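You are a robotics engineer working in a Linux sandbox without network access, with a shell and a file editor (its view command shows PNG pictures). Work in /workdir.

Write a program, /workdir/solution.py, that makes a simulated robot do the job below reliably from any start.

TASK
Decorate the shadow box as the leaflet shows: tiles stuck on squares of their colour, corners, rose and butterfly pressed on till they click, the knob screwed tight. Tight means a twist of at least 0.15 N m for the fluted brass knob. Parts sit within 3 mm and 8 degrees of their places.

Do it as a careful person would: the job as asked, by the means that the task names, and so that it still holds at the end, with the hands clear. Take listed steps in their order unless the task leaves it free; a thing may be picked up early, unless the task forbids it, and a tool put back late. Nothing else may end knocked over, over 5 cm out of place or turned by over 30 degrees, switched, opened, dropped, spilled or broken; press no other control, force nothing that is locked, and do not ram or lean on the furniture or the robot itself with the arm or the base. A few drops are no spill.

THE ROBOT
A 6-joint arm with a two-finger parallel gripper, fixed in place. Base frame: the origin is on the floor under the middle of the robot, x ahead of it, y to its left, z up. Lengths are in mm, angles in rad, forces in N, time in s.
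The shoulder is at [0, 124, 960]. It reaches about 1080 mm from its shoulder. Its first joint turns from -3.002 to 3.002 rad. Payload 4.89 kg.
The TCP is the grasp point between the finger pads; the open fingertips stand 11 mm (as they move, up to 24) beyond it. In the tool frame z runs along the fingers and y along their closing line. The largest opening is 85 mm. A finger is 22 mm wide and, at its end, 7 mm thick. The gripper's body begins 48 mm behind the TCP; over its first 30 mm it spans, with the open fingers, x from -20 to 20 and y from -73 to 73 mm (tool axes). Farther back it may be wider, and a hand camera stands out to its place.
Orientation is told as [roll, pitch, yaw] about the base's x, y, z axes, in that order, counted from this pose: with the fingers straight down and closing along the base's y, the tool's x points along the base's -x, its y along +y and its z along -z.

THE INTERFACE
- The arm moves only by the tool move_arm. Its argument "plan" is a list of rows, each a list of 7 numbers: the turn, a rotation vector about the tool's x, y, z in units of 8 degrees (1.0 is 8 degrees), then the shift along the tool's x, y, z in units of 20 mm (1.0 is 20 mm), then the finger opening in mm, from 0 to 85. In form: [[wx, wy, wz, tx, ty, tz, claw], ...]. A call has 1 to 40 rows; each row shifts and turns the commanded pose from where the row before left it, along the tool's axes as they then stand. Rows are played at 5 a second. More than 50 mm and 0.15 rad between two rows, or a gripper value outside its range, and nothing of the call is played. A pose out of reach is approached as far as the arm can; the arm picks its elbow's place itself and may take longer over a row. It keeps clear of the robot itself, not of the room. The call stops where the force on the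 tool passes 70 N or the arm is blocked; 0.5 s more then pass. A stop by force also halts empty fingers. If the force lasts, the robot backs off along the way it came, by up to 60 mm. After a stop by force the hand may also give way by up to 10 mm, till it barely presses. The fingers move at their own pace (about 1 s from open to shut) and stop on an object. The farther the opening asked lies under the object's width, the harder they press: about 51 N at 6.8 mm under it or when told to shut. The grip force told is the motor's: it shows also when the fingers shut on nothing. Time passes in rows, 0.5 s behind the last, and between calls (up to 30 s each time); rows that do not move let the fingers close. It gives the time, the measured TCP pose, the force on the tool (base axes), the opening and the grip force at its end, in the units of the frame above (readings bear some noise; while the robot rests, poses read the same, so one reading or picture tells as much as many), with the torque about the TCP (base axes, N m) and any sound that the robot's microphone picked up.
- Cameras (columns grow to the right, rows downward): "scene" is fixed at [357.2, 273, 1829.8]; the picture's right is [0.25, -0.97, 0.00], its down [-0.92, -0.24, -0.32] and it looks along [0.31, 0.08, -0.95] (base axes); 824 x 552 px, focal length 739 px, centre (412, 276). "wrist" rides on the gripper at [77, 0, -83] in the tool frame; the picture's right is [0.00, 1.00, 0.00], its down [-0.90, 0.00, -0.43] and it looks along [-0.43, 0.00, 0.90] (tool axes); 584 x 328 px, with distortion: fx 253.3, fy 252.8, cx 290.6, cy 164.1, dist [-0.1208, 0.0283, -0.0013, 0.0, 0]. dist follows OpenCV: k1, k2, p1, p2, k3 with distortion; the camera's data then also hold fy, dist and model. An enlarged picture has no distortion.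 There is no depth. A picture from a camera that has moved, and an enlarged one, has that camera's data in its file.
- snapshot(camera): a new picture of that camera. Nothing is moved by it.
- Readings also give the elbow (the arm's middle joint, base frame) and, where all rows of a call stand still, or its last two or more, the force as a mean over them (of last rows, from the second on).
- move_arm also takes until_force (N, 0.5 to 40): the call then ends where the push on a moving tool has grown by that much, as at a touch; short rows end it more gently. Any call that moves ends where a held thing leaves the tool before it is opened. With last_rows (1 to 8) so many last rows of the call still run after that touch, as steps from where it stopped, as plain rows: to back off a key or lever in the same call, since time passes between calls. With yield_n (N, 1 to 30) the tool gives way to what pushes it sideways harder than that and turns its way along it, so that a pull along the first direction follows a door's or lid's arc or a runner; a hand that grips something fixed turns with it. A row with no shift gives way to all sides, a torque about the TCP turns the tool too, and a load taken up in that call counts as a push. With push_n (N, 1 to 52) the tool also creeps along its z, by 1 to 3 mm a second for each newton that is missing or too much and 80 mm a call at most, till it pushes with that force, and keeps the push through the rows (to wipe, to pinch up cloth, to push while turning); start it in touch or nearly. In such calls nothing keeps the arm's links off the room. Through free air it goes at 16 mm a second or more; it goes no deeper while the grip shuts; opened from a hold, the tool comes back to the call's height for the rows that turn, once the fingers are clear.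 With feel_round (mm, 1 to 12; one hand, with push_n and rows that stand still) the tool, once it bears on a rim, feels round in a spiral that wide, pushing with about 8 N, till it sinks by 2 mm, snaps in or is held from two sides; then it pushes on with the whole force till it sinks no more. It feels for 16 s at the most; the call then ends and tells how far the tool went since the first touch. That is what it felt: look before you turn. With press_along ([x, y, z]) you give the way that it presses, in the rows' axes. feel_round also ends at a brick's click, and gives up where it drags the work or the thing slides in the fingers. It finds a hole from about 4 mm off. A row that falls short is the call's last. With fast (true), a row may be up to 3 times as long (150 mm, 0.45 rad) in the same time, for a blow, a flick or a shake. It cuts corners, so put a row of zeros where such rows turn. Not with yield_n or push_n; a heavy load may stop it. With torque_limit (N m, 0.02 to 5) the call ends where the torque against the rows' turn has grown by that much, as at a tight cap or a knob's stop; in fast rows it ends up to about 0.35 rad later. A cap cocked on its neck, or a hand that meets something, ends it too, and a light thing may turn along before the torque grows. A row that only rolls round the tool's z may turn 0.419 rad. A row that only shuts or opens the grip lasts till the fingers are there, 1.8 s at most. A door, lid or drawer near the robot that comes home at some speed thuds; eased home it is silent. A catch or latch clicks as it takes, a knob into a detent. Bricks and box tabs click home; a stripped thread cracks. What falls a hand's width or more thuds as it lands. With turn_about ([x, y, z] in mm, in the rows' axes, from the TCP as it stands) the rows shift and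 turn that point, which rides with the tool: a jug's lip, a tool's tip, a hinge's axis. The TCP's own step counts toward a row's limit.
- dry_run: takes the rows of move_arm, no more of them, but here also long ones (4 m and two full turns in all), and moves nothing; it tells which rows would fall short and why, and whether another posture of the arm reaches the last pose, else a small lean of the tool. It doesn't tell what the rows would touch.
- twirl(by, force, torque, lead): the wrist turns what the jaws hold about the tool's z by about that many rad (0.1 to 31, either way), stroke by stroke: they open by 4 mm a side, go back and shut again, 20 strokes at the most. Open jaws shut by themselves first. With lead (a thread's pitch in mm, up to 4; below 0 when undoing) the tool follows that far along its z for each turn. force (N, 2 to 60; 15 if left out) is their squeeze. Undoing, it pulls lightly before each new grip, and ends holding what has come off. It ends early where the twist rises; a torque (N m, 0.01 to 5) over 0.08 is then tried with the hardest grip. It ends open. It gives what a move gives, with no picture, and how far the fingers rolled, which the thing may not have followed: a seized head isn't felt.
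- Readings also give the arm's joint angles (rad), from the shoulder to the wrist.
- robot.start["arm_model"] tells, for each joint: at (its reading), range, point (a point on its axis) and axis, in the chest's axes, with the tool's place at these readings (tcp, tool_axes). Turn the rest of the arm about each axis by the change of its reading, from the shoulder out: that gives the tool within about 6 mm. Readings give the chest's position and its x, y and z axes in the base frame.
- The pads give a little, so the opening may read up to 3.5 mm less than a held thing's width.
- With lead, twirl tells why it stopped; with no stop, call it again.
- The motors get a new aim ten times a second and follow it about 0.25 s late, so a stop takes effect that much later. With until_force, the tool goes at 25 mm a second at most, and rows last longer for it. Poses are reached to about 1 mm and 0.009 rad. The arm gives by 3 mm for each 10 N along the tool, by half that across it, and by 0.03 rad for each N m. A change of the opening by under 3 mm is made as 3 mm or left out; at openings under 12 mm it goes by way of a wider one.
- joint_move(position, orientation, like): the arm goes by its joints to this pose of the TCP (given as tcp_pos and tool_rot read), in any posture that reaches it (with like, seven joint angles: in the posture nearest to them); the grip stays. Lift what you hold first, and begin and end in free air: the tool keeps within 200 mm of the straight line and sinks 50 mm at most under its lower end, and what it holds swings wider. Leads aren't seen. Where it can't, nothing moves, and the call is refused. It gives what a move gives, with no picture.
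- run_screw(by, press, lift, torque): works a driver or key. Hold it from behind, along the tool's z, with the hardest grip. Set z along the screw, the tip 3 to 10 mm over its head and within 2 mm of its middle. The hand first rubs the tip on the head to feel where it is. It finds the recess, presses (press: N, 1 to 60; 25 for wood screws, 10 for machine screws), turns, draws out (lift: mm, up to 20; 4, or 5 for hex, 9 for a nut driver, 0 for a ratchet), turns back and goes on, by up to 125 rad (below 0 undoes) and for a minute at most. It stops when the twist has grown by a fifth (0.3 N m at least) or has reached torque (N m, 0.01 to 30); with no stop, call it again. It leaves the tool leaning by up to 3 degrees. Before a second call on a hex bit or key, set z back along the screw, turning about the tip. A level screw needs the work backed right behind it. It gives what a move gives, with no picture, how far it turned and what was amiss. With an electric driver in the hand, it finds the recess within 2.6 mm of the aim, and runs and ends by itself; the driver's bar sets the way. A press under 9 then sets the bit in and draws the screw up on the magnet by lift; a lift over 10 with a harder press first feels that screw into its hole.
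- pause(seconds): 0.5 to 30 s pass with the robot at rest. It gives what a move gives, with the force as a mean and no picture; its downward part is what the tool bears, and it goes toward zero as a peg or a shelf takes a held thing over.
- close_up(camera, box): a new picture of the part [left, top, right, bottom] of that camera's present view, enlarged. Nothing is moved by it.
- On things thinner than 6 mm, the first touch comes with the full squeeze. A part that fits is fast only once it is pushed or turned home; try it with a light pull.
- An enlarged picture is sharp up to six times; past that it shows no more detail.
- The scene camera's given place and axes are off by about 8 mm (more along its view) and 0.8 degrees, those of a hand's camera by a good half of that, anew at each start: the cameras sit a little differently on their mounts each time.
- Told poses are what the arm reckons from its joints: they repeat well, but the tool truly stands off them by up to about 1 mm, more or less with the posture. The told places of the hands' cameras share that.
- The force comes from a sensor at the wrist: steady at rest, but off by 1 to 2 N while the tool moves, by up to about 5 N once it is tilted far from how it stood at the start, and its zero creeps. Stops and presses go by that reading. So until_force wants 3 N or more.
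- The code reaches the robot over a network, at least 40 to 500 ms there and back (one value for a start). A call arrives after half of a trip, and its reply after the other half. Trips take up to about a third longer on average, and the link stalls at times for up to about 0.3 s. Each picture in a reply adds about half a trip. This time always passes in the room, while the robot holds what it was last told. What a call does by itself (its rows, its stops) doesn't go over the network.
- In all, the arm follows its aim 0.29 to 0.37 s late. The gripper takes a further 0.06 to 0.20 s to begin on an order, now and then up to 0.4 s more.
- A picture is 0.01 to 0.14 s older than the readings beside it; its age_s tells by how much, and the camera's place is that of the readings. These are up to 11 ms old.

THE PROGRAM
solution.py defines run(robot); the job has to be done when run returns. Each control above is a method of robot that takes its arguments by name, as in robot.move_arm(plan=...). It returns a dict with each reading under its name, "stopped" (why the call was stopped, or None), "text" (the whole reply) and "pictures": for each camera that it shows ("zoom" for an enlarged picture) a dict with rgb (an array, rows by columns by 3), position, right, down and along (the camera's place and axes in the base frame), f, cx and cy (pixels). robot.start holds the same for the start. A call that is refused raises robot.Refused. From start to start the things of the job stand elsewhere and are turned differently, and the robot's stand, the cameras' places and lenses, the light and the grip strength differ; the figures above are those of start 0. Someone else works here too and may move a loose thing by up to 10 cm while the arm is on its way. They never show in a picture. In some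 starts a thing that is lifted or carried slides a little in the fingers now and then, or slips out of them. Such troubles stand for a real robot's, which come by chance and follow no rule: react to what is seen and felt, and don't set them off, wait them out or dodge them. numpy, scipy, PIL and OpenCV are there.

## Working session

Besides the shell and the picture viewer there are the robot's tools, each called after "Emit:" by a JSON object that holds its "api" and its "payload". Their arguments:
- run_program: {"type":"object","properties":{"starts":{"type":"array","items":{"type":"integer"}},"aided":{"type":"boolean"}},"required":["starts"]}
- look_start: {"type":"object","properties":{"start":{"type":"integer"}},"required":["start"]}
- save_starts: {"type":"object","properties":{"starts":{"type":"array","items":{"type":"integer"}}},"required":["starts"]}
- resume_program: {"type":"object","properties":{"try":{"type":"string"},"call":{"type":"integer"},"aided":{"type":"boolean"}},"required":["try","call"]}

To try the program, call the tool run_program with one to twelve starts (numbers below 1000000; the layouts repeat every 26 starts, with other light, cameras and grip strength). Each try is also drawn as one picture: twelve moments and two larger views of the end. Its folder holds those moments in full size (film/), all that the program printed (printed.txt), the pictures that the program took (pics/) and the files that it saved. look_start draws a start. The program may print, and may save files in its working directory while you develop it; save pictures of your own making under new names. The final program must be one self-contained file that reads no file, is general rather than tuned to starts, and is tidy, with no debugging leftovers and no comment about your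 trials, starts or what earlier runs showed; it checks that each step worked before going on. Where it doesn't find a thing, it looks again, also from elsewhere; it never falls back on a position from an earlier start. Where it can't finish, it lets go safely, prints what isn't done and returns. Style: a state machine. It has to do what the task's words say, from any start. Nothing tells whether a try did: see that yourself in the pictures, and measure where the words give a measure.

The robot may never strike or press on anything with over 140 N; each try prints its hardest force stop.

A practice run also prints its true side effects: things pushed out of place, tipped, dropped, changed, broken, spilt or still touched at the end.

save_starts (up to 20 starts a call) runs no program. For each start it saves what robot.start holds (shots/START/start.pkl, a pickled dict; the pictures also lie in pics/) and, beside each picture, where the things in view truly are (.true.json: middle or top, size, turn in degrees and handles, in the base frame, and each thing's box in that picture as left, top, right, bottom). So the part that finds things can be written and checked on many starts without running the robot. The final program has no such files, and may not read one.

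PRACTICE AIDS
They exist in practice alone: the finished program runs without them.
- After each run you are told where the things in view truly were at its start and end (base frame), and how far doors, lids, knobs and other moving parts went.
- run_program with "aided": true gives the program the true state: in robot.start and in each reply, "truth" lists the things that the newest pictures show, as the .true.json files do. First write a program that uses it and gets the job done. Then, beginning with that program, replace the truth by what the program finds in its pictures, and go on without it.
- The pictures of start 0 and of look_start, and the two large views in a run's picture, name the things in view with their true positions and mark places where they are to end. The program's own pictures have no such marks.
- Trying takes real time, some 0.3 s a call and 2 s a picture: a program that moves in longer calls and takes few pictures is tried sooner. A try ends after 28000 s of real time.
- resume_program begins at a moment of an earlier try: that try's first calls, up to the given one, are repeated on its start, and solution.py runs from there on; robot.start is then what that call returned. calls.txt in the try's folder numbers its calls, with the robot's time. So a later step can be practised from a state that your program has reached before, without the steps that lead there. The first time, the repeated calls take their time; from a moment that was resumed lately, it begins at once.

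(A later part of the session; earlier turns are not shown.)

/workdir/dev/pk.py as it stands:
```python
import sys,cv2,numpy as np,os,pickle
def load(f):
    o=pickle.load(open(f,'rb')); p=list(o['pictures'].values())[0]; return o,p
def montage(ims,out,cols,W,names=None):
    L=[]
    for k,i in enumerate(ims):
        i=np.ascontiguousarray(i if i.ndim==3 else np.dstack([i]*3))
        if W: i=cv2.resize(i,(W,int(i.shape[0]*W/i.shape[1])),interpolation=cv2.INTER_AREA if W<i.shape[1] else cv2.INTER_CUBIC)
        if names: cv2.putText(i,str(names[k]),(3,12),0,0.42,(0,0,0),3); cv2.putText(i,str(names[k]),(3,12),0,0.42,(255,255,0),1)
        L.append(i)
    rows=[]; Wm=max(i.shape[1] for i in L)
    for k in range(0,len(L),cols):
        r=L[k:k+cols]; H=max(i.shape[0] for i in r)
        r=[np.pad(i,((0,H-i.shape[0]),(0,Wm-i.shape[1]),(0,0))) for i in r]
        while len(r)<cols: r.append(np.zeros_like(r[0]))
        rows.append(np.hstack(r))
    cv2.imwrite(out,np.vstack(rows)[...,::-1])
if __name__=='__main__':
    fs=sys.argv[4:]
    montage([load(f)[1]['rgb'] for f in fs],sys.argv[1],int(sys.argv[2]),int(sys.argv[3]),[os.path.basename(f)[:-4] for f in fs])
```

```bash
cd /workdir; cat src/80*; cat dev/hook.py dev/short.py dev/brief.sh dev/lib.py dev/sub.py
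```

```text
# ---------------------------------------------------------------- looking

AGREES = 0.62


class Eyes:
    """Takes the hand camera to things and measures them."""

    # Roll, lean outward and sideways, and place across the picture of each view of the dots.
    DOT_VIEWS = ((0, 0, 0, 0.35), (0, 0.4, 0, -0.3), (-1.5, 0, 0.3, 0), (0, -0.3, 0, 0), (1.5, 0, -0.3, 0),
                 (2.7, 0.2, 0, 0))

    def __init__(self, robot, arm, bench, planner):
        self.robot = robot
        self.arm = arm
        self.bench = bench
        self.planner = planner
        self.camera = HandCamera(robot, arm)

    def look_from(self, tool, point, radius):
        self.arm.move(*self.planner.route(tool))
        picture = self.camera.look(point, radius)
        if self.bench.places:
            picture.hide(apply(self.bench.desk, (LEAFLET[:, None] + ball(6)).reshape(-1, 3)))
        return picture

    def find_box(self):
        """Finds the box and the boards roughly, with the fixed camera."""
        scene = Picture(self.robot.snapshot(camera="scene")["pictures"]["scene"])
        base = self.arm.kinematics.base
        plane = frame((base[0] + 450, base[1], USUAL_TABLE_HEIGHT + BOX_HEIGHT))
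        score, box = find_frame(scene, plane, 900, np.radians(np.arange(0, 90, 5)))
        if score < 0.4:
            raise Setback("the box is not in sight")
        away = box[:3, 3] - base
        plane = frame(box[:3, 3] - (BOX_HEIGHT - BOARD_HEIGHT) * UP, yaw=np.arctan2(away[1], away[0]))
        boards = find_boards(scene, plane, 560, 4.0, np.radians(np.arange(-80, 80, 2)))[1]
        self.bench.box, self.bench.desk = box, shifted(boards, -BOARD_HEIGHT * UP)

    def study_box(self):
        """Measures the box and the hand camera's seat, and reads the colours of the squares."""
        kinematics, camera, centre = self.arm.kinematics, self.camera, self.bench.box[:3, 3]
        camera.correction, camera.white = np.eye(4), np.ones(3)
        terrain, hand = self.bench.fixed(), (hand_points(self.arm.claw)[0], 30.0)
        outward, views = kinematics.outward(centre), []
        for roll, lean, sideways, side in self.DOT_VIEWS:
            for more in np.arange(0, 0.6, 0.05):
                along = unit(np.tan(lean + more) * outward + np.tan(sideways) * np.cross(UP, outward) - UP)
                tool = kinematics.pose(centre + 200 * UP, along, roll)
                tool = shifted(tool, centre - apply(tool @ MOUNT, 295 * unit((side, -0.2, 1))))
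                if self.planner.free(tool, terrain, hand):
                    picture = self.look_from(tool, centre, 145)
                    views.append((picture, find_dots(picture, centre)))
                    break
        views = [view for view in views if view[1]]
        colours = {number: colour for _, dots in views for number, _, colour in dots}
        if len(views) < 4 or len(colours) < len(SQUARES):
            raise Setback("the box's squares do not show")
        correction, box, error = calibrate(views, centre[2])
        if error > 0.8:
            raise Setback("the views of the box disagree")
        blank = apply(box, grid([-118, -90, 90, 118], [-90, 90], [0]))
        tints = np.vstack([sample(blur(p.rgb, 2), p.project(blank)[None])[0] for p, _ in views])
        camera.correction, camera.white = correction, np.median(tints / (tints[:, 1:2] + 1e-3), axis=0)
        self.bench.box = box
        self.bench.desk[2, 3] = box[2, 3] - BOX_HEIGHT
        return [colours[number] for number in range(len(SQUARES))]

    def square_on(self, point):
        """The roll at which the picture's long side lies along the table."""
        return -float(np.arcsin(self.arm.kinematics.outward(point) @ -self.bench.desk[:3, 1]))

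    def study_boards(self):
        """Measures where the two boards lie, and with them the table."""
        desk, middles = self.bench.desk, []
        for side in (1, -1):
            plane = desk @ frame((0, side * BOARD_APART, BOARD_HEIGHT))
            tool, = self.planner.vantages(plane[:3, 3], 460, roll=self.square_on(plane[:3, 3]))
            picture = self.look_from(tool, plane[:3, 3], 200)
            board = find_boards(picture, plane, 240, 1.5, np.radians(np.arange(-8, 8.1, 0.5)), sides=(0,))[1]
            middles.append(board[:3, 3])
        across = middles[0] - middles[1]
        if abs(np.linalg.norm(across) - 2 * BOARD_APART) > 15:
            raise Setback("the boards do not show")
        self.bench.desk = frame(np.mean(middles, 0) - BOARD_HEIGHT * UP, yaw=np.arctan2(-across[0], across[1]))

    def survey(self, point, turn=0.0, lost=()):
        """Renews what is known of the loose things round a point; lost kinds are looked for on the box, too."""
        bench = self.bench
        point = np.r_[point[:2], bench.desk[2, 3] + BOARD_HEIGHT / 2]
        tool, = self.planner.vantages(point + BOX_HEIGHT * UP, 380, roll=self.square_on(point) + turn)
        picture = self.look_from(tool, point, 150)
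        for place in bench.places:
            if place.done:
                picture.hide(apply(bench.box @ place.seat, (place.kind.shape.corners[:, None] + ball(3)).reshape(-1, 3)))

        def in_view(pose, kind):
            return picture.clear(picture.project(apply(pose, kind.shape.widest))).mean() > 0.85

        found = []
        for kind in lost:
            for score, pose in search(picture, kind, bench.box[:3, 3], 190, 1.5, 2, colour=-1):
                if score > 0.45 and bench.over_box(pose[:3, 3]) and in_view(pose, kind):
                    found.append(Part(kind, pose, min(score, 1) + 0.3))
        picture.hide(apply(bench.box, prism(rectangle(BOX_HALF + 2), -BOX_HEIGHT, 0).reshape(-1, 3)))
        self.note_heaps(picture, point)
        for kind in KINDS:
            for score, pose in search(picture, kind, point, 330, 1.5, 7):
                if score > 0.42 and bench.on_table(pose[:3, 3], 8) and in_view(pose, kind):
                    found.append(Part(kind, pose, score))
        found += [part for part in bench.loose if not in_view(part.pose, part.kind)
                  and not bench.over_box(part.pose[:3, 3])]
        bench.loose = []
        for part in sorted(found, key=lambda part: -part.score):
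            if all(np.linalg.norm((apply(other.pose, other.kind.shape.points * 0.6) - part.pose[:3, 3])[:, :2],
                                  axis=1).min() > 12 for other in bench.loose):
                bench.loose.append(part)

    def note_heaps(self, picture, point):
        """A yellow patch far wider than the brass parts is the cloth: no part, and not to be touched."""
        cell, half = 3.0, 330
        plane = frame(point + 15 * UP)
        yellow = np.uint8(picture.plan_view(colour_score(picture, "brass"), plane, half, cell) > 0.4)
        labels = ndimage.label(yellow)[0]
        for label in np.unique(labels[ndimage.distance_transform_edt(yellow) * cell > 24]):
            body = ndimage.binary_opening(labels == label, np.ones((14, 14)))
            body = ndimage.binary_dilation(body, iterations=8, mask=labels == label)
            if body.any():
                outline = cv2.convexHull(np.int32(np.argwhere(body)))[:, 0] * cell - half
                picture.hide(apply(plane, raised(outline, 0)))
                self.bench.heaps.append(apply(plane, raised(outline, HEAP_HEIGHT - 20)))

    def locate(self, part, turn=0.0):
        """Measures how a loose part lies, from two sides."""
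        kind = part.kind
        point = apply(part.pose, kind.shape.middle)
        tools = self.planner.vantages(point, 205 + kind.shape.radius, (-0.5, 0.5), turn)
        tools.sort(key=lambda tool: np.linalg.norm(tool[:3, 3] - self.arm.aim[:3, 3]))
        views = [View(self.look_from(tool, point, kind.shape.radius + 20), kind.face[1]) for tool in tools]
        pose, agreement = resting_pose(kind, views, part.pose, self.bench.ground())
        if agreement < AGREES:
            raise Setback(f"no {kind.name} lies where one seemed to")
        part.pose = keyhole_forward(views, pose) if kind is TRIM else pose

    def view_of(self, shape, colours, pose, margin=12.0):
        return View(self.camera.look(apply(pose, shape.middle), shape.radius + margin), colours)

    def glance(self, shape, colours, pose, turns=True):
        """Looks from where the hand is at a thing that may have slid a little: its pose and the agreement."""
        return fit(shape, [self.view_of(shape, colours, pose)], pose, sliding(pose, 2, 0.1 if turns else 1e-4), 2.0)

    def in_hand(self, kind, held):
        """How a part sits between the fingers, and how well the picture bears that out."""
        view = self.view_of(kind.shape, kind.colours, self.arm.pose @ held)
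        tool = view.picture.tool
        pose = tool @ held
        axes = np.column_stack([np.cross(tool[:3, 1], pose[:3, 2]), tool[:3, 1], pose[:3, 2]])
        level = sliding(frame(axes=axes), 2, 0.1 if kind.symmetry == 1 else 1e-4) * [[1], [0.05], [1]]
        seen, agreement = fit(kind.shape, [view], pose, level, 2.0)
        sunk, better = fit(kind.shape, [view], pose, np.vstack([level, np.r_[4 * UP, 0, 0, 0]]), 2.5)
        if better > agreement + 0.06:
            seen, agreement = sunk, better
        return inverse(tool) @ seen, agreement

    def on_seat(self, kind, seat):
        """The pose of a part that was put on a seat, and the agreement."""
        picture = self.camera.look(apply(seat, kind.shape.middle), kind.shape.radius + 12)
        freedom = sliding(seat, 2, 0.1 if kind.symmetry <= 4 else 1e-4)
        return max((fit(shape, [View(picture, colours)], seat, freedom, 2.0)
                    for shape, colours in {kind.face, (kind.shape, kind.colours)}), key=lambda found: found[1])

    def box_near(self, place):
        """The box's pose as it shows from here round a place, unless it has been moved."""
        box = self.bench.box
        view = View(self.camera.look(apply(box, place.seat[:3, 3]), 400), ("light",))
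        box, agreement = fit(BOX_TOP, [view], box, sliding(box, 3, 0.02), 3.0)
        return box if agreement > 0.5 else None

    def box_by_pin(self, box, place):
        """The box's pose, made exact at a place by the pin there."""
        if not place.pin:
            return box
        pin = box @ place.seat @ frame(place.pin)
        seen, agreement = self.glance(PIN, ("dark",), pin, turns=False)
        return shifted(box, seen[:3, 3] - pin[:3, 3]) if agreement > 0.8 else box

    def find_box_again(self, load):
        """Finds the box after it has been moved."""
        box = self.bench.box
        tool, = self.planner.vantages(box[:3, 3], 440, roll=self.square_on(box[:3, 3]))
        self.arm.move(*self.planner.route(tool, load))
        picture = self.camera.look(box[:3, 3], 400)
        rough = find_frame(picture, box, 300, np.radians(np.arange(-44, 45, 2)))[1]
        box, agreement = fit(BOX_TOP, [View(picture, ("light",))], rough, sliding(rough, 5, 0.03), 5.0)
        if agreement < 0.35:
            raise Setback("the box does not show")
        self.bench.box = box



# ---- development hooks
import pickle,time,traceback
np.set_printoptions(precision=2,suppress=True,linewidth=200)
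_L=open('log.txt','w')
def log(*a): print(*a,file=_L,flush=True)
_T={}; _T0=time.time(); CAP=5400
class Spy:
    def __init__(s,r): s._r=r; s.start=r.start; s.Refused=r.Refused; s.n=0; s.truth=r.start.get('truth',[]); s.verbose=False
    def __getattr__(s,name):
        def call(**k):
            t0=time.time(); o=getattr(s._r,name)(**k); s.n+=1; _T[name]=_T.get(name,0)+time.time()-t0
            if o.get('pictures'): s.truth=o.get('truth',[])
            opt={a:round(float(b),2) for a,b in k.items() if a not in('plan','camera','box','press_along')}
            extra=[l for l in o['text'].split('\n') if l.split(':')[0] not in ('clock','tcp_pos','tool_rot','ft_force','moment','grip_width','gripper_force','joint angles','elbow','chest position','chest axes','mean force','truth',"joints allow a turn about the tool's z of") and 'picture' not in l and l.strip()]
            if name not in('close_up','snapshot') and (set(opt)-{'until_force'} or (o['stopped'] and 'was asked' not in o['text']) or 'heard' in o['text'].lower() or s.verbose):
                log(f'   #{s.n} {name}',opt,'z%.1f'%o['tcp_pos'][2],'F',o.get('mean force',o['ft_force']),'M',o['moment'],'w',o['grip_width'],' | '.join(extra)[:300])
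            return o
        return call
_FITS=[]
def _pk(p): return dict(told=p.told,pose=p.pose,f=p.f,centre=p.centre,rgb=cv2.imencode('.png',np.uint8(np.clip(p.rgb,0,255)))[1],hidden=np.packbits(p.hidden))
def _wrap(owner,name,after):
    get=(lambda:owner[name]) if isinstance(owner,dict) else (lambda:getattr(owner,name)); f=get()
    def g(*a,**k):
        r=f(*a,**k); after(r,*a,**k); return r
    owner.__setitem__(name,g) if isinstance(owner,dict) else setattr(owner,name,g)
_NAMES={id(v):k for k,v in list(globals().items()) if isinstance(v,Shape)}
def _near(p):
    t=min(SPY.truth,key=lambda t:np.linalg.norm(p-t.get('centre',[0,0,0])),default=None)
    return t if t and np.linalg.norm(p-t.get('centre',[0,0,0]))<25 else None
def _vs(shape,pose):
    p=apply(pose,(TILE_SHAPE if shape is TILE_TOP else shape).middle); t=_near(p)
    return ('| truth d %s yaw %.1f tilt %s'%(p-t['centre'],np.degrees(wrap(yaw_of(pose)-np.radians(t['yaw']),np.pi/2 if shape is TILE_TOP else 2*np.pi)),t['tilt']) if t else ''),t
def _fit(r,shape,views,pose,freedom,*a,**k):
    if len(views)==1:
        d=difference(r[0],pose); R=views[0].picture.tool[:3,:3]; s,t=_vs(shape,r[0]) if shape is not PIN else ('',None)
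        log(f'   fit[{len(_FITS)}] #{SPY.n}',_NAMES[id(shape)],'agree %.2f'%r[1],'d(tool)',d[:3]@R,np.degrees(d[3:]@R).round(1),s)
        _FITS.append(dict(shape=_NAMES[id(shape)],pics=[_pk(v.picture) for v in views],guess=pose,pose=r[0],agree=r[1],truth=t,freedom=freedom,colours=views[0].colours))
def _rest(r,kind,views,guess,ground):
    s,t=_vs(kind.shape,r[0]); log(f'   locate[{len(_FITS)}] #{SPY.n}',kind.name,'agree %.2f'%r[1],r[0][:3,3].round(1),'yaw %.0f tilt %.1f'%(np.degrees(yaw_of(r[0])),np.degrees(tilt_of(r[0]))),s)
    _FITS.append(dict(shape=_NAMES[id(kind.face[0])],kind=kind.name,pics=[_pk(v.picture) for v in views],guess=guess,pose=r[0],agree=r[1],truth=t,colours=kind.face[1]))
_wrap(globals(),'fit',_fit); _wrap(globals(),'resting_pose',_rest)
_wrap(View,'__init__',lambda r,s,p,c:setattr(s,'colours',c))
_wrap(Eyes,'survey',lambda r,s,*a,**k:log(f'   survey #{SPY.n}',' '.join('%s(%.0f,%.0f)%.2f'%(p.kind.name[:4],*apply(inverse(s.bench.desk),p.pose[:3,3])[:2],p.score) for p in s.bench.loose)))
_wrap(globals(),'calibrate',lambda r,v,h:log('   calibrate',len(v),r[0][:3,3],r[1][:3,3],'yaw %.2f rms %.2f'%(np.degrees(yaw_of(r[1])),r[2])))
_wrap(globals(),'find_boards',lambda r,*a,**k:log('   boards %.2f'%r[0],r[1][:3,3],'%.1f'%np.degrees(yaw_of(r[1]))))
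_SNAPS={}
def _snap(j):
    b=j.bench; a=j.arm
    _SNAPS[SPY.n]=pickle.dumps(dict(desk=b.desk,box=b.box,colours=[p.kind.colours[0] for p in b.places[:10]],done=[p.done for p in b.places],loose=[(p.kind.name,p.pose,p.score) for p in b.loose],heaps=b.heaps,C=j.eyes.camera.correction,white=j.eyes.camera.white,arm={k:getattr(a,k) for k in('bias','bias_samples','aim','claw')},reply={k:v for k,v in a.reply.items() if k!='pictures'},lens={k:(v if k!='rgb' else v.shape) for k,v in j.eyes.camera.lens.items()}))
def _restore(robot):
    import glob
    r,n=open('/workdir/dev/resume.txt').read().split(); d=pickle.load(open(glob.glob(f'/workdir/runs/{r}*/data.pkl')[0],'rb')); s=pickle.loads(d['snaps'][int(n)])
    robot.start=dict(d['start'],pictures=dict(wrist=dict(s['lens'],rgb=np.zeros(s['lens']['rgb'])))); robot.n=int(n)
    j=Job(robot); b=j.bench; b.desk,b.box,b.heaps=s['desk'],s['box'],s['heaps']; b.places=leaflet(s['colours'])
    for p,x in zip(b.places,s['done']): p.done=x
    b.loose=[Part([k for k in KINDS if k.name==n][0],p,sc) for n,p,sc in s['loose']]
    j.eyes.camera.correction,j.eyes.camera.white=s['C'],s['white']; j.arm.read(s['reply']); j.arm.__dict__.update(s['arm'])
    j.find_box=lambda:State.CHOOSE
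    return j
def _save(job):
    b=job.bench
    pickle.dump(dict(fits=_FITS,desk=b.desk,box=b.box,C=job.eyes.camera.correction,white=job.eyes.camera.white,heaps=b.heaps,snaps=_SNAPS,start={k:v for k,v in job.robot.start.items() if k!='pictures'}),open('data.pkl','wb'))
def _state(name):
    f=getattr(Job,name)
    def g(s):
        if name=='choose': _snap(s)
        if time.time()-_T0>CAP: raise RuntimeError('real time cap')
        if name not in('choose','check','pick'): log(('' if name=='locate' else '  ')+name.upper(),f'#{SPY.n}',s.part.kind.name if s.part and name=='locate' else '')
        try: return f(s)
        except Exception as e: log('  !!',name,repr(e),'w',s.arm.width); raise
    setattr(Job,name,g)
for _s in State:
    if _s is not State.DONE: _state(_s.name.lower())
_wrap(Planner,'grasp',lambda r,s,p,pl,*a:r is not None and log('   grasp lean %.0f tooltilt %.0f roll %.1f slack %.0f'%(np.degrees(lean_of(inverse(r)@p.pose)),180-np.degrees(tilt_of(r)),s.kinematics.roll(r),s.kinematics.slack(r))))
_wrap(Planner,'drag',lambda r,s,p:log('   drag tooltilt %.0f'%(180-np.degrees(tilt_of(r[0]))),r[2],'to',slid(p.pose,*r[1:])[:3,3]))
_wrap(Hand,'take',lambda r,s,*a:log('   took w',s.arm.width,s.held[:3,3]))
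_wrap(Hand,'put_on',lambda r,s,seat,e:log('   put_on',(s.arm.pose@s.held-seat)[:3,3],'F',s.arm.force))
_wrap(Hand,'press_with_fingertips',lambda r,s,*a:log('   press_on %.2f'%r))
_wrap(Arm,'bear',lambda r,s,f:f>7 and log('   bear',f,s.force,'z %.1f'%s.pose[2,3]))
def run(robot):
    global SPY
    SPY=robot=Spy(robot); job=_restore(robot) if robot.start['clock']>1 else Job(robot); t0=time.time()
    try: job.run()
    except Exception: log(traceback.format_exc()); print('crash')
    log('real',time.time()-t0,_T,'cpu',time.process_time()); _save(job)
    try: _score(job)
    except Exception: log(traceback.format_exc())
def _truths(job,box,spots):
    ts={}
    for xy in spots:
        job.eyes.camera.look(apply(box,(*xy,0)),60)
        for t in SPY.truth:
            if 'centre' in t: ts[(t['name'],*t['centre'])]=t
    return list(ts.values())
def _score(job):
    if 'truth' not in job.robot.start: return
    b=job.bench; arm=job.arm; K=arm.kinematics; box=b.box; arm.claw=85
    arm.move(*job.planner.route(job.planner.vantages(box[:3,3],420)[0]))
    ts=_truths(job,box,[(0,0),(-103,-60),(60,-103),(0,110)]); tb=[t for t in ts if 'gessoed' in t['name']][0]
    box=frame((*tb['centre'][:2],tb['foot_top_z'][0]+36),yaw=yaw_of(box) if abs(wrap(yaw_of(box)-np.radians(tb['yaw'])))<0.0095 else np.radians(tb['yaw'])); out=[]; bad=[]
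    for p in b.places:
        s=box@p.seat; m=apply(s,p.kind.shape.middle); c=[t for t in ts if p.kind.name.split()[0] in t['name']]
        t=min(c,key=lambda t:np.linalg.norm(m-t['centre']),default=None)
        if not t: continue
        e=np.linalg.norm(m-t['centre']); y=np.degrees(wrap(yaw_of(s)-np.radians(t['yaw']),2*np.pi/p.kind.symmetry))*(p.kind.symmetry<5)
        out.append('%s %.1f/%.0f/%d'%(p.kind.name[:4],e,y,t['tilt']))
        if e>2.2 or abs(y)>5 or t['tilt']>3: bad.append(out[-1])
    log('SCORE',' '.join(out)); print('SCORE',bad or 'ok')
    if TILT and not bad and all(p.done for p in b.places):
        tool=min([box@frame((103,0,5),rotation(UP*(k+.5)*np.pi)@np.diag([-1,1,-1])) for k in range(2)],key=lambda t:abs(K.roll(t)))
        arm.claw=70; job.hand.carry(shifted(tool,60*UP)); arm.move(tool,step=10); arm.grip(30); held=inverse(tool)@box
        up=shifted(box,170*UP-130*b.desk[:3,0]); arm.move(shifted(tool,60*UP),up@inverse(held),step=10)
        arm.play([up@frame(axes=rotation(unit([1,-1,0])*np.radians(a)))@inverse(held) for a in [*range(0,51,3),*[51]*6,*range(51,-1,-3)]])
        arm.move(shifted(tool,60*UP),shifted(tool,15*UP),step=10); arm.feel(-25*UP,8); arm.grip(70); arm.move(shifted(tool,60*UP)); arm.claw=85
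        arm.move(*job.planner.route(job.planner.vantages(box[:3,3],420)[0]))
        ts=_truths(job,box,[(-103,-60),(60,-103)]); tb=[t for t in ts if 'gessoed' in t['name']][0]; box=frame((*tb['centre'][:2],tb['foot_top_z'][0]+36),yaw=np.radians(tb['yaw']))
        print('TILT',[round(min(np.linalg.norm(apply(box@p.seat,(0,0,4.5))-t['centre']) for t in ts)) for p in b.places if p.kind.tile])
TILT=True


CAP=2400
_survey=Job.survey
def _s(j):
    r=_survey(j); b=j.bench
    b.places=b.places[1:3]+b.places[14:]
    for p in b.loose:
        if p.kind.tile: p.score+=apply(inverse(b.desk),p.pose[:3,3])[0]/300
    return r
Job.survey=_s
_once=set()
def once(k):
    if k in _once: return False
    _once.add(k); log('  FORCED',k); return True
_on_seat=Eyes.on_seat
def _o(s,kind,seat):
    seen,a=_on_seat(s,kind,seat)
    return (shifted(seen,np.array([3,0,0])) if kind.tile and once('check') else seen),a
Eyes.on_seat=_o
_pwf=Hand.press_with_fingertips
def _p(s,seat,pushes):
    e=_pwf(s,seat,pushes)
    return e+8 if s.kind is KNOB and int(seat[0,3])%2 and once('jam') else e
Hand.press_with_fingertips=_p
_bn=Eyes.box_near
def _b(s,place):
    if s.arm.width<40 and place.kind is ROSE and once('drop'+place.kind.name):
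        c=s.arm.claw; s.arm.grip(c+20); s.arm.grip(c); raise Setback('forced drop')
    return _bn(s,place)
Eyes.box_near=_b
# brief.sh RUN from to
sed -n "${2:-1},${3:-400}p" /workdir/runs/$1/log.txt | grep -v "survey #\|BOX_TOP\|PIN agree\|  bear \|boards\|calibrate" | sed 's/d(tool)//; s/ agree//; s/_SHAPE//; s/  */ /g; s/Setback//; s/| truth d/|/' | cut -c1-${4:-140}
import glob,sys,pickle,time,json
sys.path.insert(0,'/workdir/dev')
from pk import montage,load
for _f in sorted(glob.glob('/workdir/src/*.py')): exec(compile(open(_f).read(),_f,'exec'))
np.set_printoptions(precision=2,suppress=True,linewidth=170)
def D(s): return pickle.load(open(glob.glob(f'/workdir/runs/00[89]_start{s}/data.pkl')[0],'rb'))
def white_of(d):
    p=Picture(d['pics'].get('cal0_0') or d['pics']['cal0'],d['C']); pts=np.array([(a*sx,b*sy,0) for a,b in ((90,90),(95,118),(118,95)) for sx in(1,-1) for sy in (1,-1)])
    px=p.project(apply(d['B'],pts)); c=np.median(sample(blur(p.rgb,2),px[p.shows(px)][None])[0],0); return c/c[1]
def overlay(view,shape,pose,crop=1.25,size=230,gain=1.3):
    p=view.picture; im=np.uint8(np.clip(p.rgb*gain,0,255)); c=p.project(apply(pose,shape.middle)); r=crop*shape.radius*p.scale_at(apply(pose,shape.middle)); k=size/2/r
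    M=np.array([[k,0,size/2-k*c[0]],[0,k,size/2-k*c[1]]]); im=cv2.warpAffine(im,M,(size,size),flags=cv2.INTER_CUBIC)
    pts,n,px,w=view.edges(shape,pose,0.3)
    for q,ww in zip(p.project(apply(pose,pts)),w):
        q=M@[*q,1]; cv2.circle(im,(int(q[0]*8),int(q[1]*8)),4,(0,255,0) if ww>0.5 else (255,0,0),-1,cv2.LINE_AA,3)
    return im
def unpk(q):
    p=Picture.__new__(Picture); p.__dict__.update(q); p.rgb=np.float32(cv2.imdecode(q['rgb'],1)); p.hidden=np.unpackbits(q['hidden'])[:p.rgb[...,0].size].reshape(p.rgb.shape[:2]); return p
def RUN(r): return pickle.load(open(glob.glob(f'/workdir/runs/{r}*/data.pkl')[0],'rb'))
def views_of(f): return [View(unpk(q),f['colours']) for q in f['pics']]
def setup(r,at=None):
    d=RUN(r); n=max(k for k in d['snaps'] if at is None or k<=at); s=pickle.loads(d['snaps'][n])
    class R: start=d['start']
    arm=Arm(R); arm.read(s['reply']); arm.__dict__.update(s['arm']); b=Bench(s['desk'],s['box']); b.heaps=s['heaps']; b.places=leaflet(s['colours'])
    for p,x in zip(b.places,s['done']): p.done=x
    b.loose=[Part([k for k in KINDS if k.name==n][0],p,sc) for n,p,sc in s['loose']]
    return d,arm,b,Planner(arm,b)
def picfile(r,call):
    calls=[int(l.split()[0]) for l in open(f'/workdir/runs/{r}/calls.txt') if 'close_up' in l]
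    files=sorted(glob.glob(f'/workdir/runs/{r}/pics/*_zoom.png'),key=lambda f:int(f.split('/')[-1].split('_')[0]))
    return files[int(np.argmin(abs(np.array(calls)-int(call))))]
def sub(f,*pairs):
    import glob
    f=glob.glob('/workdir/src/'+f+'*')[0] if f[0].isdigit() else f
    s=open(f).read()
    for a,b in zip(pairs[::2],pairs[1::2]):
        if isinstance(a,tuple):
            i=s.index(a[0]); j=s.index(a[1],i+1) if a[1] else len(s); s=s[:i]+b+s[j:]
        else:
            assert a in s,(f,a); s=s.replace(a,b)
    open(f,'w').write(s)
```

```bash
cd /workdir; sh dev/brief.sh 026_start130 1 400 170 | sed -n 20,90p
```

```text
LOCATE #59 pink tile
 locate[8] #63 pink tile 0.71 [646.5 445. 766. ] yaw -2 tilt 0.0 | [ 0.46 1.03 -0.47] yaw -89.7 tilt 0
 grasp lean 0 tooltilt 0 roll 0.5 slack 189
 fit[9] #66 TILE_TOP 0.89 [0.67 0.21 0. ] [ 0. -0. 0.8] | [-0.2 1.26 -0.47] yaw -0.5 tilt 0
 took w 22.1 [-0.06 0. 25.34]
 AIM #73 
 fit[11] #76 TILE 1.00 [-0.04 -0. 0. ] [-0. 0. -0.] | [-0.67 0.64 0.01] yaw -90.0 tilt 0
 fit[12] #76 TILE 1.00 [-0.77 -0. 0.96] [-0. 0. -0.] | [ 0.06 0.62 -0.95] yaw -90.0 tilt 0
 FASTEN #76 
 put_on [ 0.8 -0.73 0.37] F [-1.29 -0.76 4.87]
 PRESS #88 
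 press_on 0.11
 fit[14] #98 TILE 0.77 [-0.56 -0.84 0.01] [-0. -0. -0.5] | [-0.45 0.6 0.34] yaw -89.4 tilt 0
 fit[15] #98 TILE_TOP 0.67 [-0.68 -0.39 0.01] [-0. -0. -0.8] | [-0.32 1.06 0.34] yaw 0.9 tilt 0
LOCATE #98 teal tile
 locate[16] #102 teal tile 0.97 [789.5 67.3 738.9] yaw 21 tilt 0.0 | [-0.53 1.27 0.4 ] yaw 89.8 tilt 0
 grasp lean 0 tooltilt 0 roll 1.1 slack 195
 fit[17] #105 TILE_TOP 0.93 [-0.01 0.16 0. ] [ 0. 0. -0.4] | [-0.38 1.32 0.4 ] yaw 0.3 tilt 0
 took w 22.1 [ 0.35 0. 25.33]
 AIM #110 
 fit[19] #113 TILE 0.97 [1.08 0. 0. ] [-0. -0. 0.] | [-1.29 1.33 1.68] yaw 90.2 tilt 0
 fit[20] #113 TILE 1.00 [-0.84 0.01 2.96] [ 0. 0. -0.] | [ 0.62 1.27 -1.29] yaw 90.2 tilt 0
 FASTEN #113 
 put_on [ 0.24 -0.78 2.28] F [-1.08 -0.45 4.66]
 PRESS #125 
 press_on 0.00
 fit[22] #136 TILE 0.90 [-1.65 -0.43 0.01] [-0. -0. -0.8] | [0.38 1.08 0.34] yaw 90.9 tilt 0
 fit[23] #136 TILE_TOP 0.84 [-1.38 -0.12 0.01] [-0. -0. -0.1] | [0.12 1.39 0.34] yaw 0.3 tilt 0
LOCATE #136 keyhole trim
 locate[24] #140 keyhole trim 0.91 [794.3 631.1 738.4] yaw -90 tilt 0.0 | [-0.75 1.13 -0.56] yaw 0.1 tilt 0
 grasp lean 20 tooltilt 20 roll -1.1 slack 10
 fit[25] #143 TRIM 0.97 [ 0.36 -0.01 -0.13] [-0.1 -0. -0.2] | [-0.74 0.75 -0.56] yaw 0.3 tilt 0
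 took w 29.9 [ 7.16 0. 26.66]
 AIM #152 
 LAY_DOWN #152 
LOCATE #157 keyhole trim
 locate[26] #161 keyhole trim 0.97 [653.6 607.3 739.7] yaw 15 tilt 2.4 | [-0.31 1.38 -1.27] yaw -179.9 tilt 2
 grasp lean 0 tooltilt 2 roll 0.4 slack 65
 fit[27] #164 TRIM 0.98 [-0.11 -0.15 0. ] [-0. -0. -0.] | [-0.17 1.26 -1.27] yaw 0.1 tilt 2
 #169 move_arm {} z795.3 F [-0.24, -0.38, -0.92] M [0.05, -0.02, -0.01] w 19.7 stopped in row 5: the held thing left the tool; the commanded pose is now the measured one
 !! pick ('the arm did not get there (stopped in row 5: the held thing left the tool; the commanded pose is now the measured one)') w 19.7
 RECOVER #169 
LOCATE #173 keyhole trim
 locate[28] #177 keyhole trim 0.21 [848.4 892.2 732.3] yaw -141 tilt 0.0 
 !! locate ('no keyhole trim lies where one seemed to') w 85.3
 RECOVER #177 
LOCATE #181 keyhole trim
 locate[29] #185 keyhole trim 0.93 [654. 607.5 740.7] yaw -164 tilt 4.8 | [ 0.09 0.72 -0.36] yaw 0.6 tilt 2
 grasp lean 0 tooltilt 5 roll 0.4 slack 57
 fit[30] #188 TRIM 0.97 [ 0.04 0.16 -0. ] [ 0. -0. -0.1] | [ 0.01 0.86 -0.37] yaw 0.6 tilt 2
 took w 29.9 [ 0.64 0. 24.93]
 LAY_DOWN #193 
LOCATE #198 keyhole trim
 locate[31] #202 keyhole trim 0.96 [652.4 606.4 740.1] yaw -165 tilt 4.3 | [ 0.48 0.65 -0.9 ] yaw -0.1 tilt 2
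 grasp lean 0 tooltilt 4 roll 0.4 slack 60
 fit[32] #205 TRIM 0.97 [ 0.06 0.28 -0. ] [-0. -0. -0.1] | [ 0.35 0.9 -0.91] yaw 0.0 tilt 2
 took w 29.9 [-0.41 0. 25.41]
 LAY_DOWN #214 
LOCATE #219 keyhole trim
 locate[33] #223 keyhole trim 0.95 [652.3 606.2 740.2] yaw -165 tilt 4.2 | [ 0.36 0.44 -0.84] yaw -0.0 tilt 2
 grasp lean 0 tooltilt 4 roll 0.4 slack 60
 fit[34] #226 TRIM 0.97 [-0.08 0.21 0. ] [ 0. -0. 0.1] | [ 0.38 0.67 -0.86] yaw -0.1 tilt 2
 took w 29.9 [-0.02 0. 25.29]
 LAY_DOWN #235 
LOCATE #240 keyhole trim
 locate[35] #244 keyhole trim 0.85 [652.9 606.4 741.1] yaw 14 tilt 6.0 | [-0.02 0.67 0.04] yaw -180.0 tilt 2
 grasp lean 0 tooltilt 6 roll 0.4 slack 55
 fit[36] #247 TRIM 0.94 [ 0.08 -0. -0. ] [-0. -0. -0.5] | [-0.1 0.65 0.04] yaw 0.5 tilt 2
 took w 29.9 [-0.19 0. 25.28]
 LAY_DOWN #252 
LOCATE #257 keyhole trim
```

```bash
cd /workdir; grep -n "twirl\|FORCED\|!!" runs/026_start132/log.txt | cut -c1-330 | head -24; echo; grep -n "twirl\|FORCED\|!!" runs/026_start133/log.txt | cut -c1-330 | head -20
```

```text
28:  FORCED check
29:  !! check Setback('the pink tile does not sit in its place') w 70.4
101:   #231 twirl {'by': 18.85, 'lead': 1.0, 'force': 20.0, 'torque': 0.25} z815.7 F [-0.53, -0.38, -0.52] M [0.07, -0.08, -0.01] w 43.6 fingers rolled: 18.326 | strokes: 7
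102:   #232 twirl {'by': 18.85, 'lead': 1.0, 'force': 20.0, 'torque': 0.25} z814.9 F [-0.29, 0.11, 0.04] M [-0.01, -0.04, 0.0] w 42.8 fingers rolled: 15.708 | strokes: 6
103:   #233 twirl {'by': 18.85, 'lead': 1.0, 'force': 20.0, 'torque': 0.25} z814.5 F [-0.44, -0.31, -0.56] M [0.05, -0.03, -0.01] w 43.2 fingers rolled: 3.944 | strokes: 4 | stopped: the twist at the wrist rose to the torque asked for
106:  FORCED jam
107:   #244 twirl {'by': -18.85, 'lead': -1.0, 'force': 50.0} z817.7 F [-0.5, 0.49, -0.65] M [-0.1, -0.1, 0.0] w 44.5 fingers rolled: -14.661 | strokes: 6
108:   #245 twirl {'by': -18.85, 'lead': -1.0, 'force': 50.0} z820.0 F [-0.27, 0.41, 0.02] M [-0.11, -0.04, -0.02] w 43.9 fingers rolled: -12.566 | strokes: 5
109:   #246 twirl {'by': -18.85, 'lead': -1.0, 'force': 50.0} z822.5 F [-0.18, 0.23, -0.81] M [-0.05, -0.01, 0.01] w 43.9 fingers rolled: -12.566 | strokes: 5
110:   #247 twirl {'by': -18.85, 'lead': -1.0, 'force': 50.0} z820.7 F [0.16, 0.35, 0.0] M [-0.07, 0.05, 0.01] w 0.0 fingers rolled: -2.199 | strokes: 3 | stopped: the grip shut on nothing
111:  !! press Setback('the knob stands too high') w 20.0
116:  !! locate Setback('no knob lies where one seemed to') w 85.1
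121:  !! locate Setback('no knob lies where one seemed to') w 85.1
128:  !! pick Setback('the knob is caught on the box') w 38.0
151:   #343 twirl {'by': 18.85, 'lead': 1.0, 'force': 20.0, 'torque': 0.25} z815.6 F [-0.07, 0.22, -0.31] M [-0.04, -0.01, -0.01] w 42.8 fingers rolled: 18.326 | strokes: 7
152:   #344 twirl {'by': 18.85, 'lead': 1.0, 'force': 20.0, 'torque': 0.25} z814.2 F [0.17, 0.48, -0.11] M [-0.06, 0.07, -0.03] w 42.8 fingers rolled: 15.708 | strokes: 6
153:   #345 twirl {'by': 18.85, 'lead': 1.0, 'force': 20.0, 'torque': 0.25} z814.4 F [0.43, 0.3, -0.86] M [-0.1, 0.08, -0.02] w 43.2 fingers rolled: 3.944 | strokes: 4 | stopped: the twist at the wrist rose to the torque asked for
162:  !! pick Setback('the rose is not where it was') w 42.8
171:  FORCED droprose
172:  !! aim Setback('forced drop') w 24.5
177:  !! locate Setback('no rose lies where one seemed to') w 85.1
187:  !! locate Setback('no rose lies where one seemed to') w 85.1
268:  !! locate Setback('no rose lies where one seemed to') w 85.1
277:  !! locate Setback('no rose lies where one seemed to') w 85.1

35:  FORCED check
36:  !! check Setback('the pink tile does not sit in its place') w 70.7
103:  !! pick Setback('the keyhole trim is not where it was') w 38.9
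131:   #291 twirl {'by': 18.85, 'lead': 1.0, 'force': 20.0, 'torque': 0.25} z816.4 F [0.45, 0.3, 0.91] M [-0.04, 0.05, -0.01] w 44.0 fingers rolled: 18.326 | strokes: 7
132:   #292 twirl {'by': 18.85, 'lead': 1.0, 'force': 20.0, 'torque': 0.25} z814.5 F [0.48, 0.2, 0.75] M [-0.04, 0.05, -0.01] w 44.0 fingers rolled: 15.708 | strokes: 6
133:   #293 twirl {'by': 18.85, 'lead': 1.0, 'force': 20.0, 'torque': 0.25} z815.0 F [-0.09, 0.02, 0.87] M [0.0, -0.04, -0.01] w 43.3 fingers rolled: 3.944 | strokes: 4 | stopped: the twist at the wrist rose to the torque asked for
136:  FORCED jam
137:   #305 twirl {'by': -18.85, 'lead': -1.0, 'force': 50.0} z818.1 F [0.22, -0.13, 0.73] M [-0.01, 0.03, -0.02] w 44.4 fingers rolled: -11.362 | strokes: 6
138:   #306 twirl {'by': -18.85, 'lead': -1.0, 'force': 50.0} z820.1 F [-0.18, -0.42, 0.89] M [0.01, -0.08, -0.01] w 44.0 fingers rolled: -12.566 | strokes: 5
139:   #307 twirl {'by': -18.85, 'lead': -1.0, 'force': 50.0} z822.8 F [-0.19, -0.28, 1.01] M [-0.02, -0.03, -0.02] w 44.0 fingers rolled: -12.566 | strokes: 5
140:   #308 twirl {'by': -18.85, 'lead': -1.0, 'force': 50.0} z824.9 F [0.22, -0.22, 1.19] M [0.0, 0.02, -0.01] w 43.7 fingers rolled: -10.42 | strokes: 6
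141:   #309 twirl {'by': -18.85, 'lead': -1.0, 'force': 50.0} z829.0 F [-0.48, -0.13, 1.28] M [0.02, -0.08, 0.0] w 44.8 fingers rolled: -11.537 | strokes: 7
142:   #310 twirl {'by': -18.85, 'lead': -1.0, 'force': 50.0} z835.7 F [-0.4, -0.6, 1.6] M [0.07, -0.07, -0.02] w 0.0 fingers rolled: 0.0 | strokes: 0 | stopped: the grip shut on nothing
143:  !! press Setback('the knob stands too high') w 20.0
196:real 1814.6126608848572 {'snapshot': 1.0977609157562256, 'move_arm': 919.1451396942139, 'close_up': 78.73482203483582, 'twirl': 580.5919153690338} cpu 230.713464972
```

```bash
cd /workdir; sh dev/brief.sh 026_start136 1 400 150 | grep -v "fit\[" | cut -c1-150 | head -120
```

```text
 FIND_BOX #0 
 SURVEY #17 
LOCATE #25 teal tile
 locate[0] #29 teal tile 0.99 [848.9 94. 729.9] yaw 81 tilt 0.0 | [1.9 1. 0.42] yaw -90.0 tilt 0
 DRAG #29 
 drag tooltilt 9 [ -0. -45. 0. 0. 0. 0.] to [848.9 49. 729.92]
 #35 move_arm {'push_n': 5.0} z763.5 F [0.4, 2.0, 5.0] M [0.24, 0.0, 0.02] w 0.0 
LOCATE #36 teal tile
 locate[1] #40 teal tile 1.00 [850.4 61.3 729.7] yaw 81 tilt 0.0 | [1.42 0.3 0.18] yaw -90.3 tilt 0
 grasp lean 0 tooltilt 0 roll 0.1 slack 135
 took w 21.9 [ 0.27 0. 25.67]
 AIM #48 
 FASTEN #51 
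 put_on [ 0.77 -0.48 -0.27] F [-1.67 -1.45 6. ]
 PRESS #64 
 press_on 0.40
 FORCED check
 !! check ('the teal tile does not sit in its place') w 69.9
 RECOVER #75 
LOCATE #75 teal tile
 locate[9] #79 teal tile 0.82 [674.5 459.4 766.1] yaw 0 tilt 0.0 | [ 1.46 1.41 -0.37] yaw -179.5 tilt 0
 grasp lean 0 tooltilt 0 roll 0.5 slack 157
 took w 21.9 [ 0.4 0. 25.66]
 AIM #88 
 FASTEN #91 
 put_on [-0.7 0.07 0.13] F [-1.16 0.58 5.71]
 PRESS #103 
 press_on 0.40
LOCATE #113 pink tile
 locate[17] #117 pink tile 0.99 [802.9 -27.1 738.1] yaw 43 tilt 0.0 | [ 1.93 0.86 -0.39] yaw 179.8 tilt 0
 grasp lean 0 tooltilt 0 roll 0.6 slack 184
 took w 21.9 [ 0.23 0. 25.88]
 AIM #125 
 FASTEN #128 
 put_on [-0.29 -0.38 0. ] F [-1.62 -0.01 6.06]
 PRESS #137 
 press_on 0.38
LOCATE #148 keyhole trim
 locate[25] #152 keyhole trim 0.97 [847.6 690.8 736.9] yaw 147 tilt 6.9 | [ 1.92 0.83 -0.13] yaw -179.8 tilt 7
 DRAG #152 
 drag tooltilt 43 [-12.5 -21.65 0. 0. 0. 0.8 ] to [835.26 668.67 736.89]
 #159 move_arm {'push_n': 5.0} z768.0 F [1.3, 2.3, 4.9] M [0.46, -0.16, -0.08] w 0.0 
LOCATE #160 keyhole trim
 locate[26] #164 keyhole trim 0.97 [838.1 674.2 737.9] yaw 162 tilt 7.1 | [ 1.51 0.19 -0.14] yaw 179.8 tilt 7
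 DRAG #164 
 drag tooltilt 52 [-21.65 -12.5 0. 0. 0. 0.8 ] to [819.22 630.33 737.88]
 #171 move_arm {'push_n': 5.0} z764.9 F [1.3, 0.0, 6.4] M [0.4, -0.18, 0.0] w 0.0 the forearm leant on something, up to 25 N
LOCATE #172 keyhole trim
 locate[27] #176 keyhole trim 0.95 [818.5 654.6 738.6] yaw 174 tilt 0.0 | [ 1.48 0.58 -0.44] yaw 179.7 tilt 0
 grasp lean 35 tooltilt 35 roll 0.7 slack 7
 took w 30.0 [ 9.48 0. 26.05]
 AIM #188 
 LAY_DOWN #188 
LOCATE #193 keyhole trim
 locate[29] #197 keyhole trim 0.88 [667.7 77.7 738.5] yaw 0 tilt 0.0 | [ 1.72 0.67 -1.5 ] yaw 0.3 tilt 0
 grasp lean 0 tooltilt 0 roll -0.1 slack 317
 took w 30.0 [-0.18 0. 25.35]
 AIM #205 
 FASTEN #209 
 put_on [-0.02 -0.71 -0.1 ] F [-0.41 -0.21 5.56]
LOCATE #223 knob
 locate[37] #227 knob 0.94 [671. 559.1 738. ] yaw 14 tilt 0.0 
 grasp lean 0 tooltilt 0 roll 0.1 slack 97
 took w 29.7 [ 0.2 0. 37.26]
 AIM #235 
 FASTEN #238 
 put_on [0.51 0.52 6.86] F [-1.2 0.07 5.31]
 #254 twirl {'by': 18.85, 'lead': 1.0, 'force': 20.0, 'torque': 0.25} z815.0 F [1.03, -2.1, 0.02] M [0.29, 0.12, 0.01] w 44.0 fingers rolled: 18.326 |
 #255 twirl {'by': 18.85, 'lead': 1.0, 'force': 20.0, 'torque': 0.25} z812.4 F [-0.17, -1.79, 0.29] M [0.31, 0.0, 0.01] w 44.0 fingers rolled: 15.708 
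 #256 twirl {'by': 18.85, 'lead': 1.0, 'force': 20.0, 'torque': 0.25} z811.4 F [0.33, -1.22, 0.22] M [0.16, 0.05, 0.02] w 43.5 fingers rolled: 3.543 |
 PRESS #258 
 press_on 0.81
LOCATE #268 rose
 locate[44] #272 rose 1.00 [733.2 603.1 737.9] yaw -0 tilt 0.0 
 grasp lean 0 tooltilt 0 roll 0.1 slack 22
 took w 34.8 [-0.25 0. 24.94]
 AIM #280 
 FORCED droprose
 !! aim ('forced drop') w 24.3
 RECOVER #283 
LOCATE #287 rose
 locate[46] #291 rose 0.85 [695.2 397.6 752.5] yaw 80 tilt 174.4 
 grasp lean 130 tooltilt 46 roll 2.9 slack 333
 took w 34.8 [ 3.15 0. 17.86]
 LAY_DOWN #300 
LOCATE #305 rose
 locate[48] #309 rose 1.00 [682.8 563.1 754.2] yaw -104 tilt 179.8 
 grasp lean 120 tooltilt 60 roll -1.5 slack 69
 took w 35.1 [ 3.6 0. 18.14]
 LAY_DOWN #318 
LOCATE #323 rose
 locate[50] #327 rose 0.78 [663.1 588.5 753.9] yaw 18 tilt 77.0 
 grasp lean 30 tooltilt 47 roll 1.3 slack 104
 took w 35.1 [ 9.18 0. 26.29]
 LAY_DOWN #339 
LOCATE #344 rose
 locate[52] #348 rose 1.00 [665.7 594.3 738. ] yaw 1 tilt 0.0 
 grasp lean 0 tooltilt 0 roll 0.1 slack 78
 took w 35.1 [-0.37 0. 25.3 ]
 AIM #358 
 FASTEN #362 
 put_on [ 0.3 -0.06 0.23] F [-0.7 -0.53 6.56]
 #374 move_arm {} z781.6 F [0.55, -3.99, 13.41] M [0.27, 0.1, 0.05] w 35.1 heard: snap
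LOCATE #382 butterfly
 locate[60] #386 butterfly 0.91 [663.5 675.7 738.3] yaw 131 tilt 0.0 
 grasp lean 0 tooltilt 0 roll -0.0 slack 19
 took w 14.0 [ 0.1 0. 28.08]
 AIM #394 
 FASTEN #398 
 put_on [1.15 0.09 0.23] F [ 0.22 -0.63 6.29]
 #410 move_arm {} z785.0 F [-2.56, -2.37, 11.79] M [0.18, 0.1, 0.04] w 14.0 heard: snap
 LEAVE #419 
real 1239.0393407344818 {'snapshot': 1.2398216724395752, 'move_arm': 884.0511283874512, 'close_up': 58.59464120864868, 'twirl': 184.99549198150635} cp
SCORE pink 5.0/4/0 teal 12.8/-0/0 keyh 1.0/-0/0
```

```bash
cd /workdir; cat dev/pics.py; python3 dev/pics.py 420 026_start130:161,026_start130:164,026_start130:202; cat runs/026_start136/printed.txt | head -20
```

```text
exec(open('/workdir/dev/lib.py').read())
size=int(sys.argv[1]); ims=[];names=[]
for a in sys.argv[2:]:
    r,idx=a.split(':')
    for i in idx.split(','):
        im=cv2.imread(picfile(r,i))[...,::-1]; h,w=im.shape[:2]
        ims.append(cv2.resize(np.ascontiguousarray(im[:,(w-h)//2:(w+h)//2]),(size,size),interpolation=cv2.INTER_AREA)); names.append(f'{r[-3:]} {i}')
montage(ims,'tmp/a.png',1500//size,0,names)
CHECK: the teal tile does not sit in its place
AIM: forced drop
The box is decorated.
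SCORE ['pink 5.0/4/0', 'teal 12.8/-0/0']Traceback (most recent call last):
  File "/workdir/dev/pics.py", line 4, in <module>
    r,idx=a.split(':')
    ^^^^^
ValueError: too many values to unpack (expected 2)
```

```bash
cd /workdir; python3 dev/pics.py 420 026_start130:161,164,202; ls runs/026_start136 runs/026_start136/film; grep -rl "leant" runs/*/log.txt | head; grep -h "leant" runs/*/log.txt | cut -c1-200 | head
```

```text
runs/026_start136:
calls.txt
data.pkl
film
film.png
log.txt
pics
printed.txt
solution.py

runs/026_start136/film:
00_0s.png
01_39s.png
02_66s.png
03_106s.png
04_152s.png
05_190s.png
06_269s.png
07_381s.png
08_524s.png
09_802s.png
10_890s.png
11_1037s.png
runs/026_start136/log.txt
   #171 move_arm {'push_n': 5.0} z764.9 F [1.3, 0.0, 6.4] M [0.4, -0.18, 0.0] w 0.0 the forearm leant on something, up to 25 N
```

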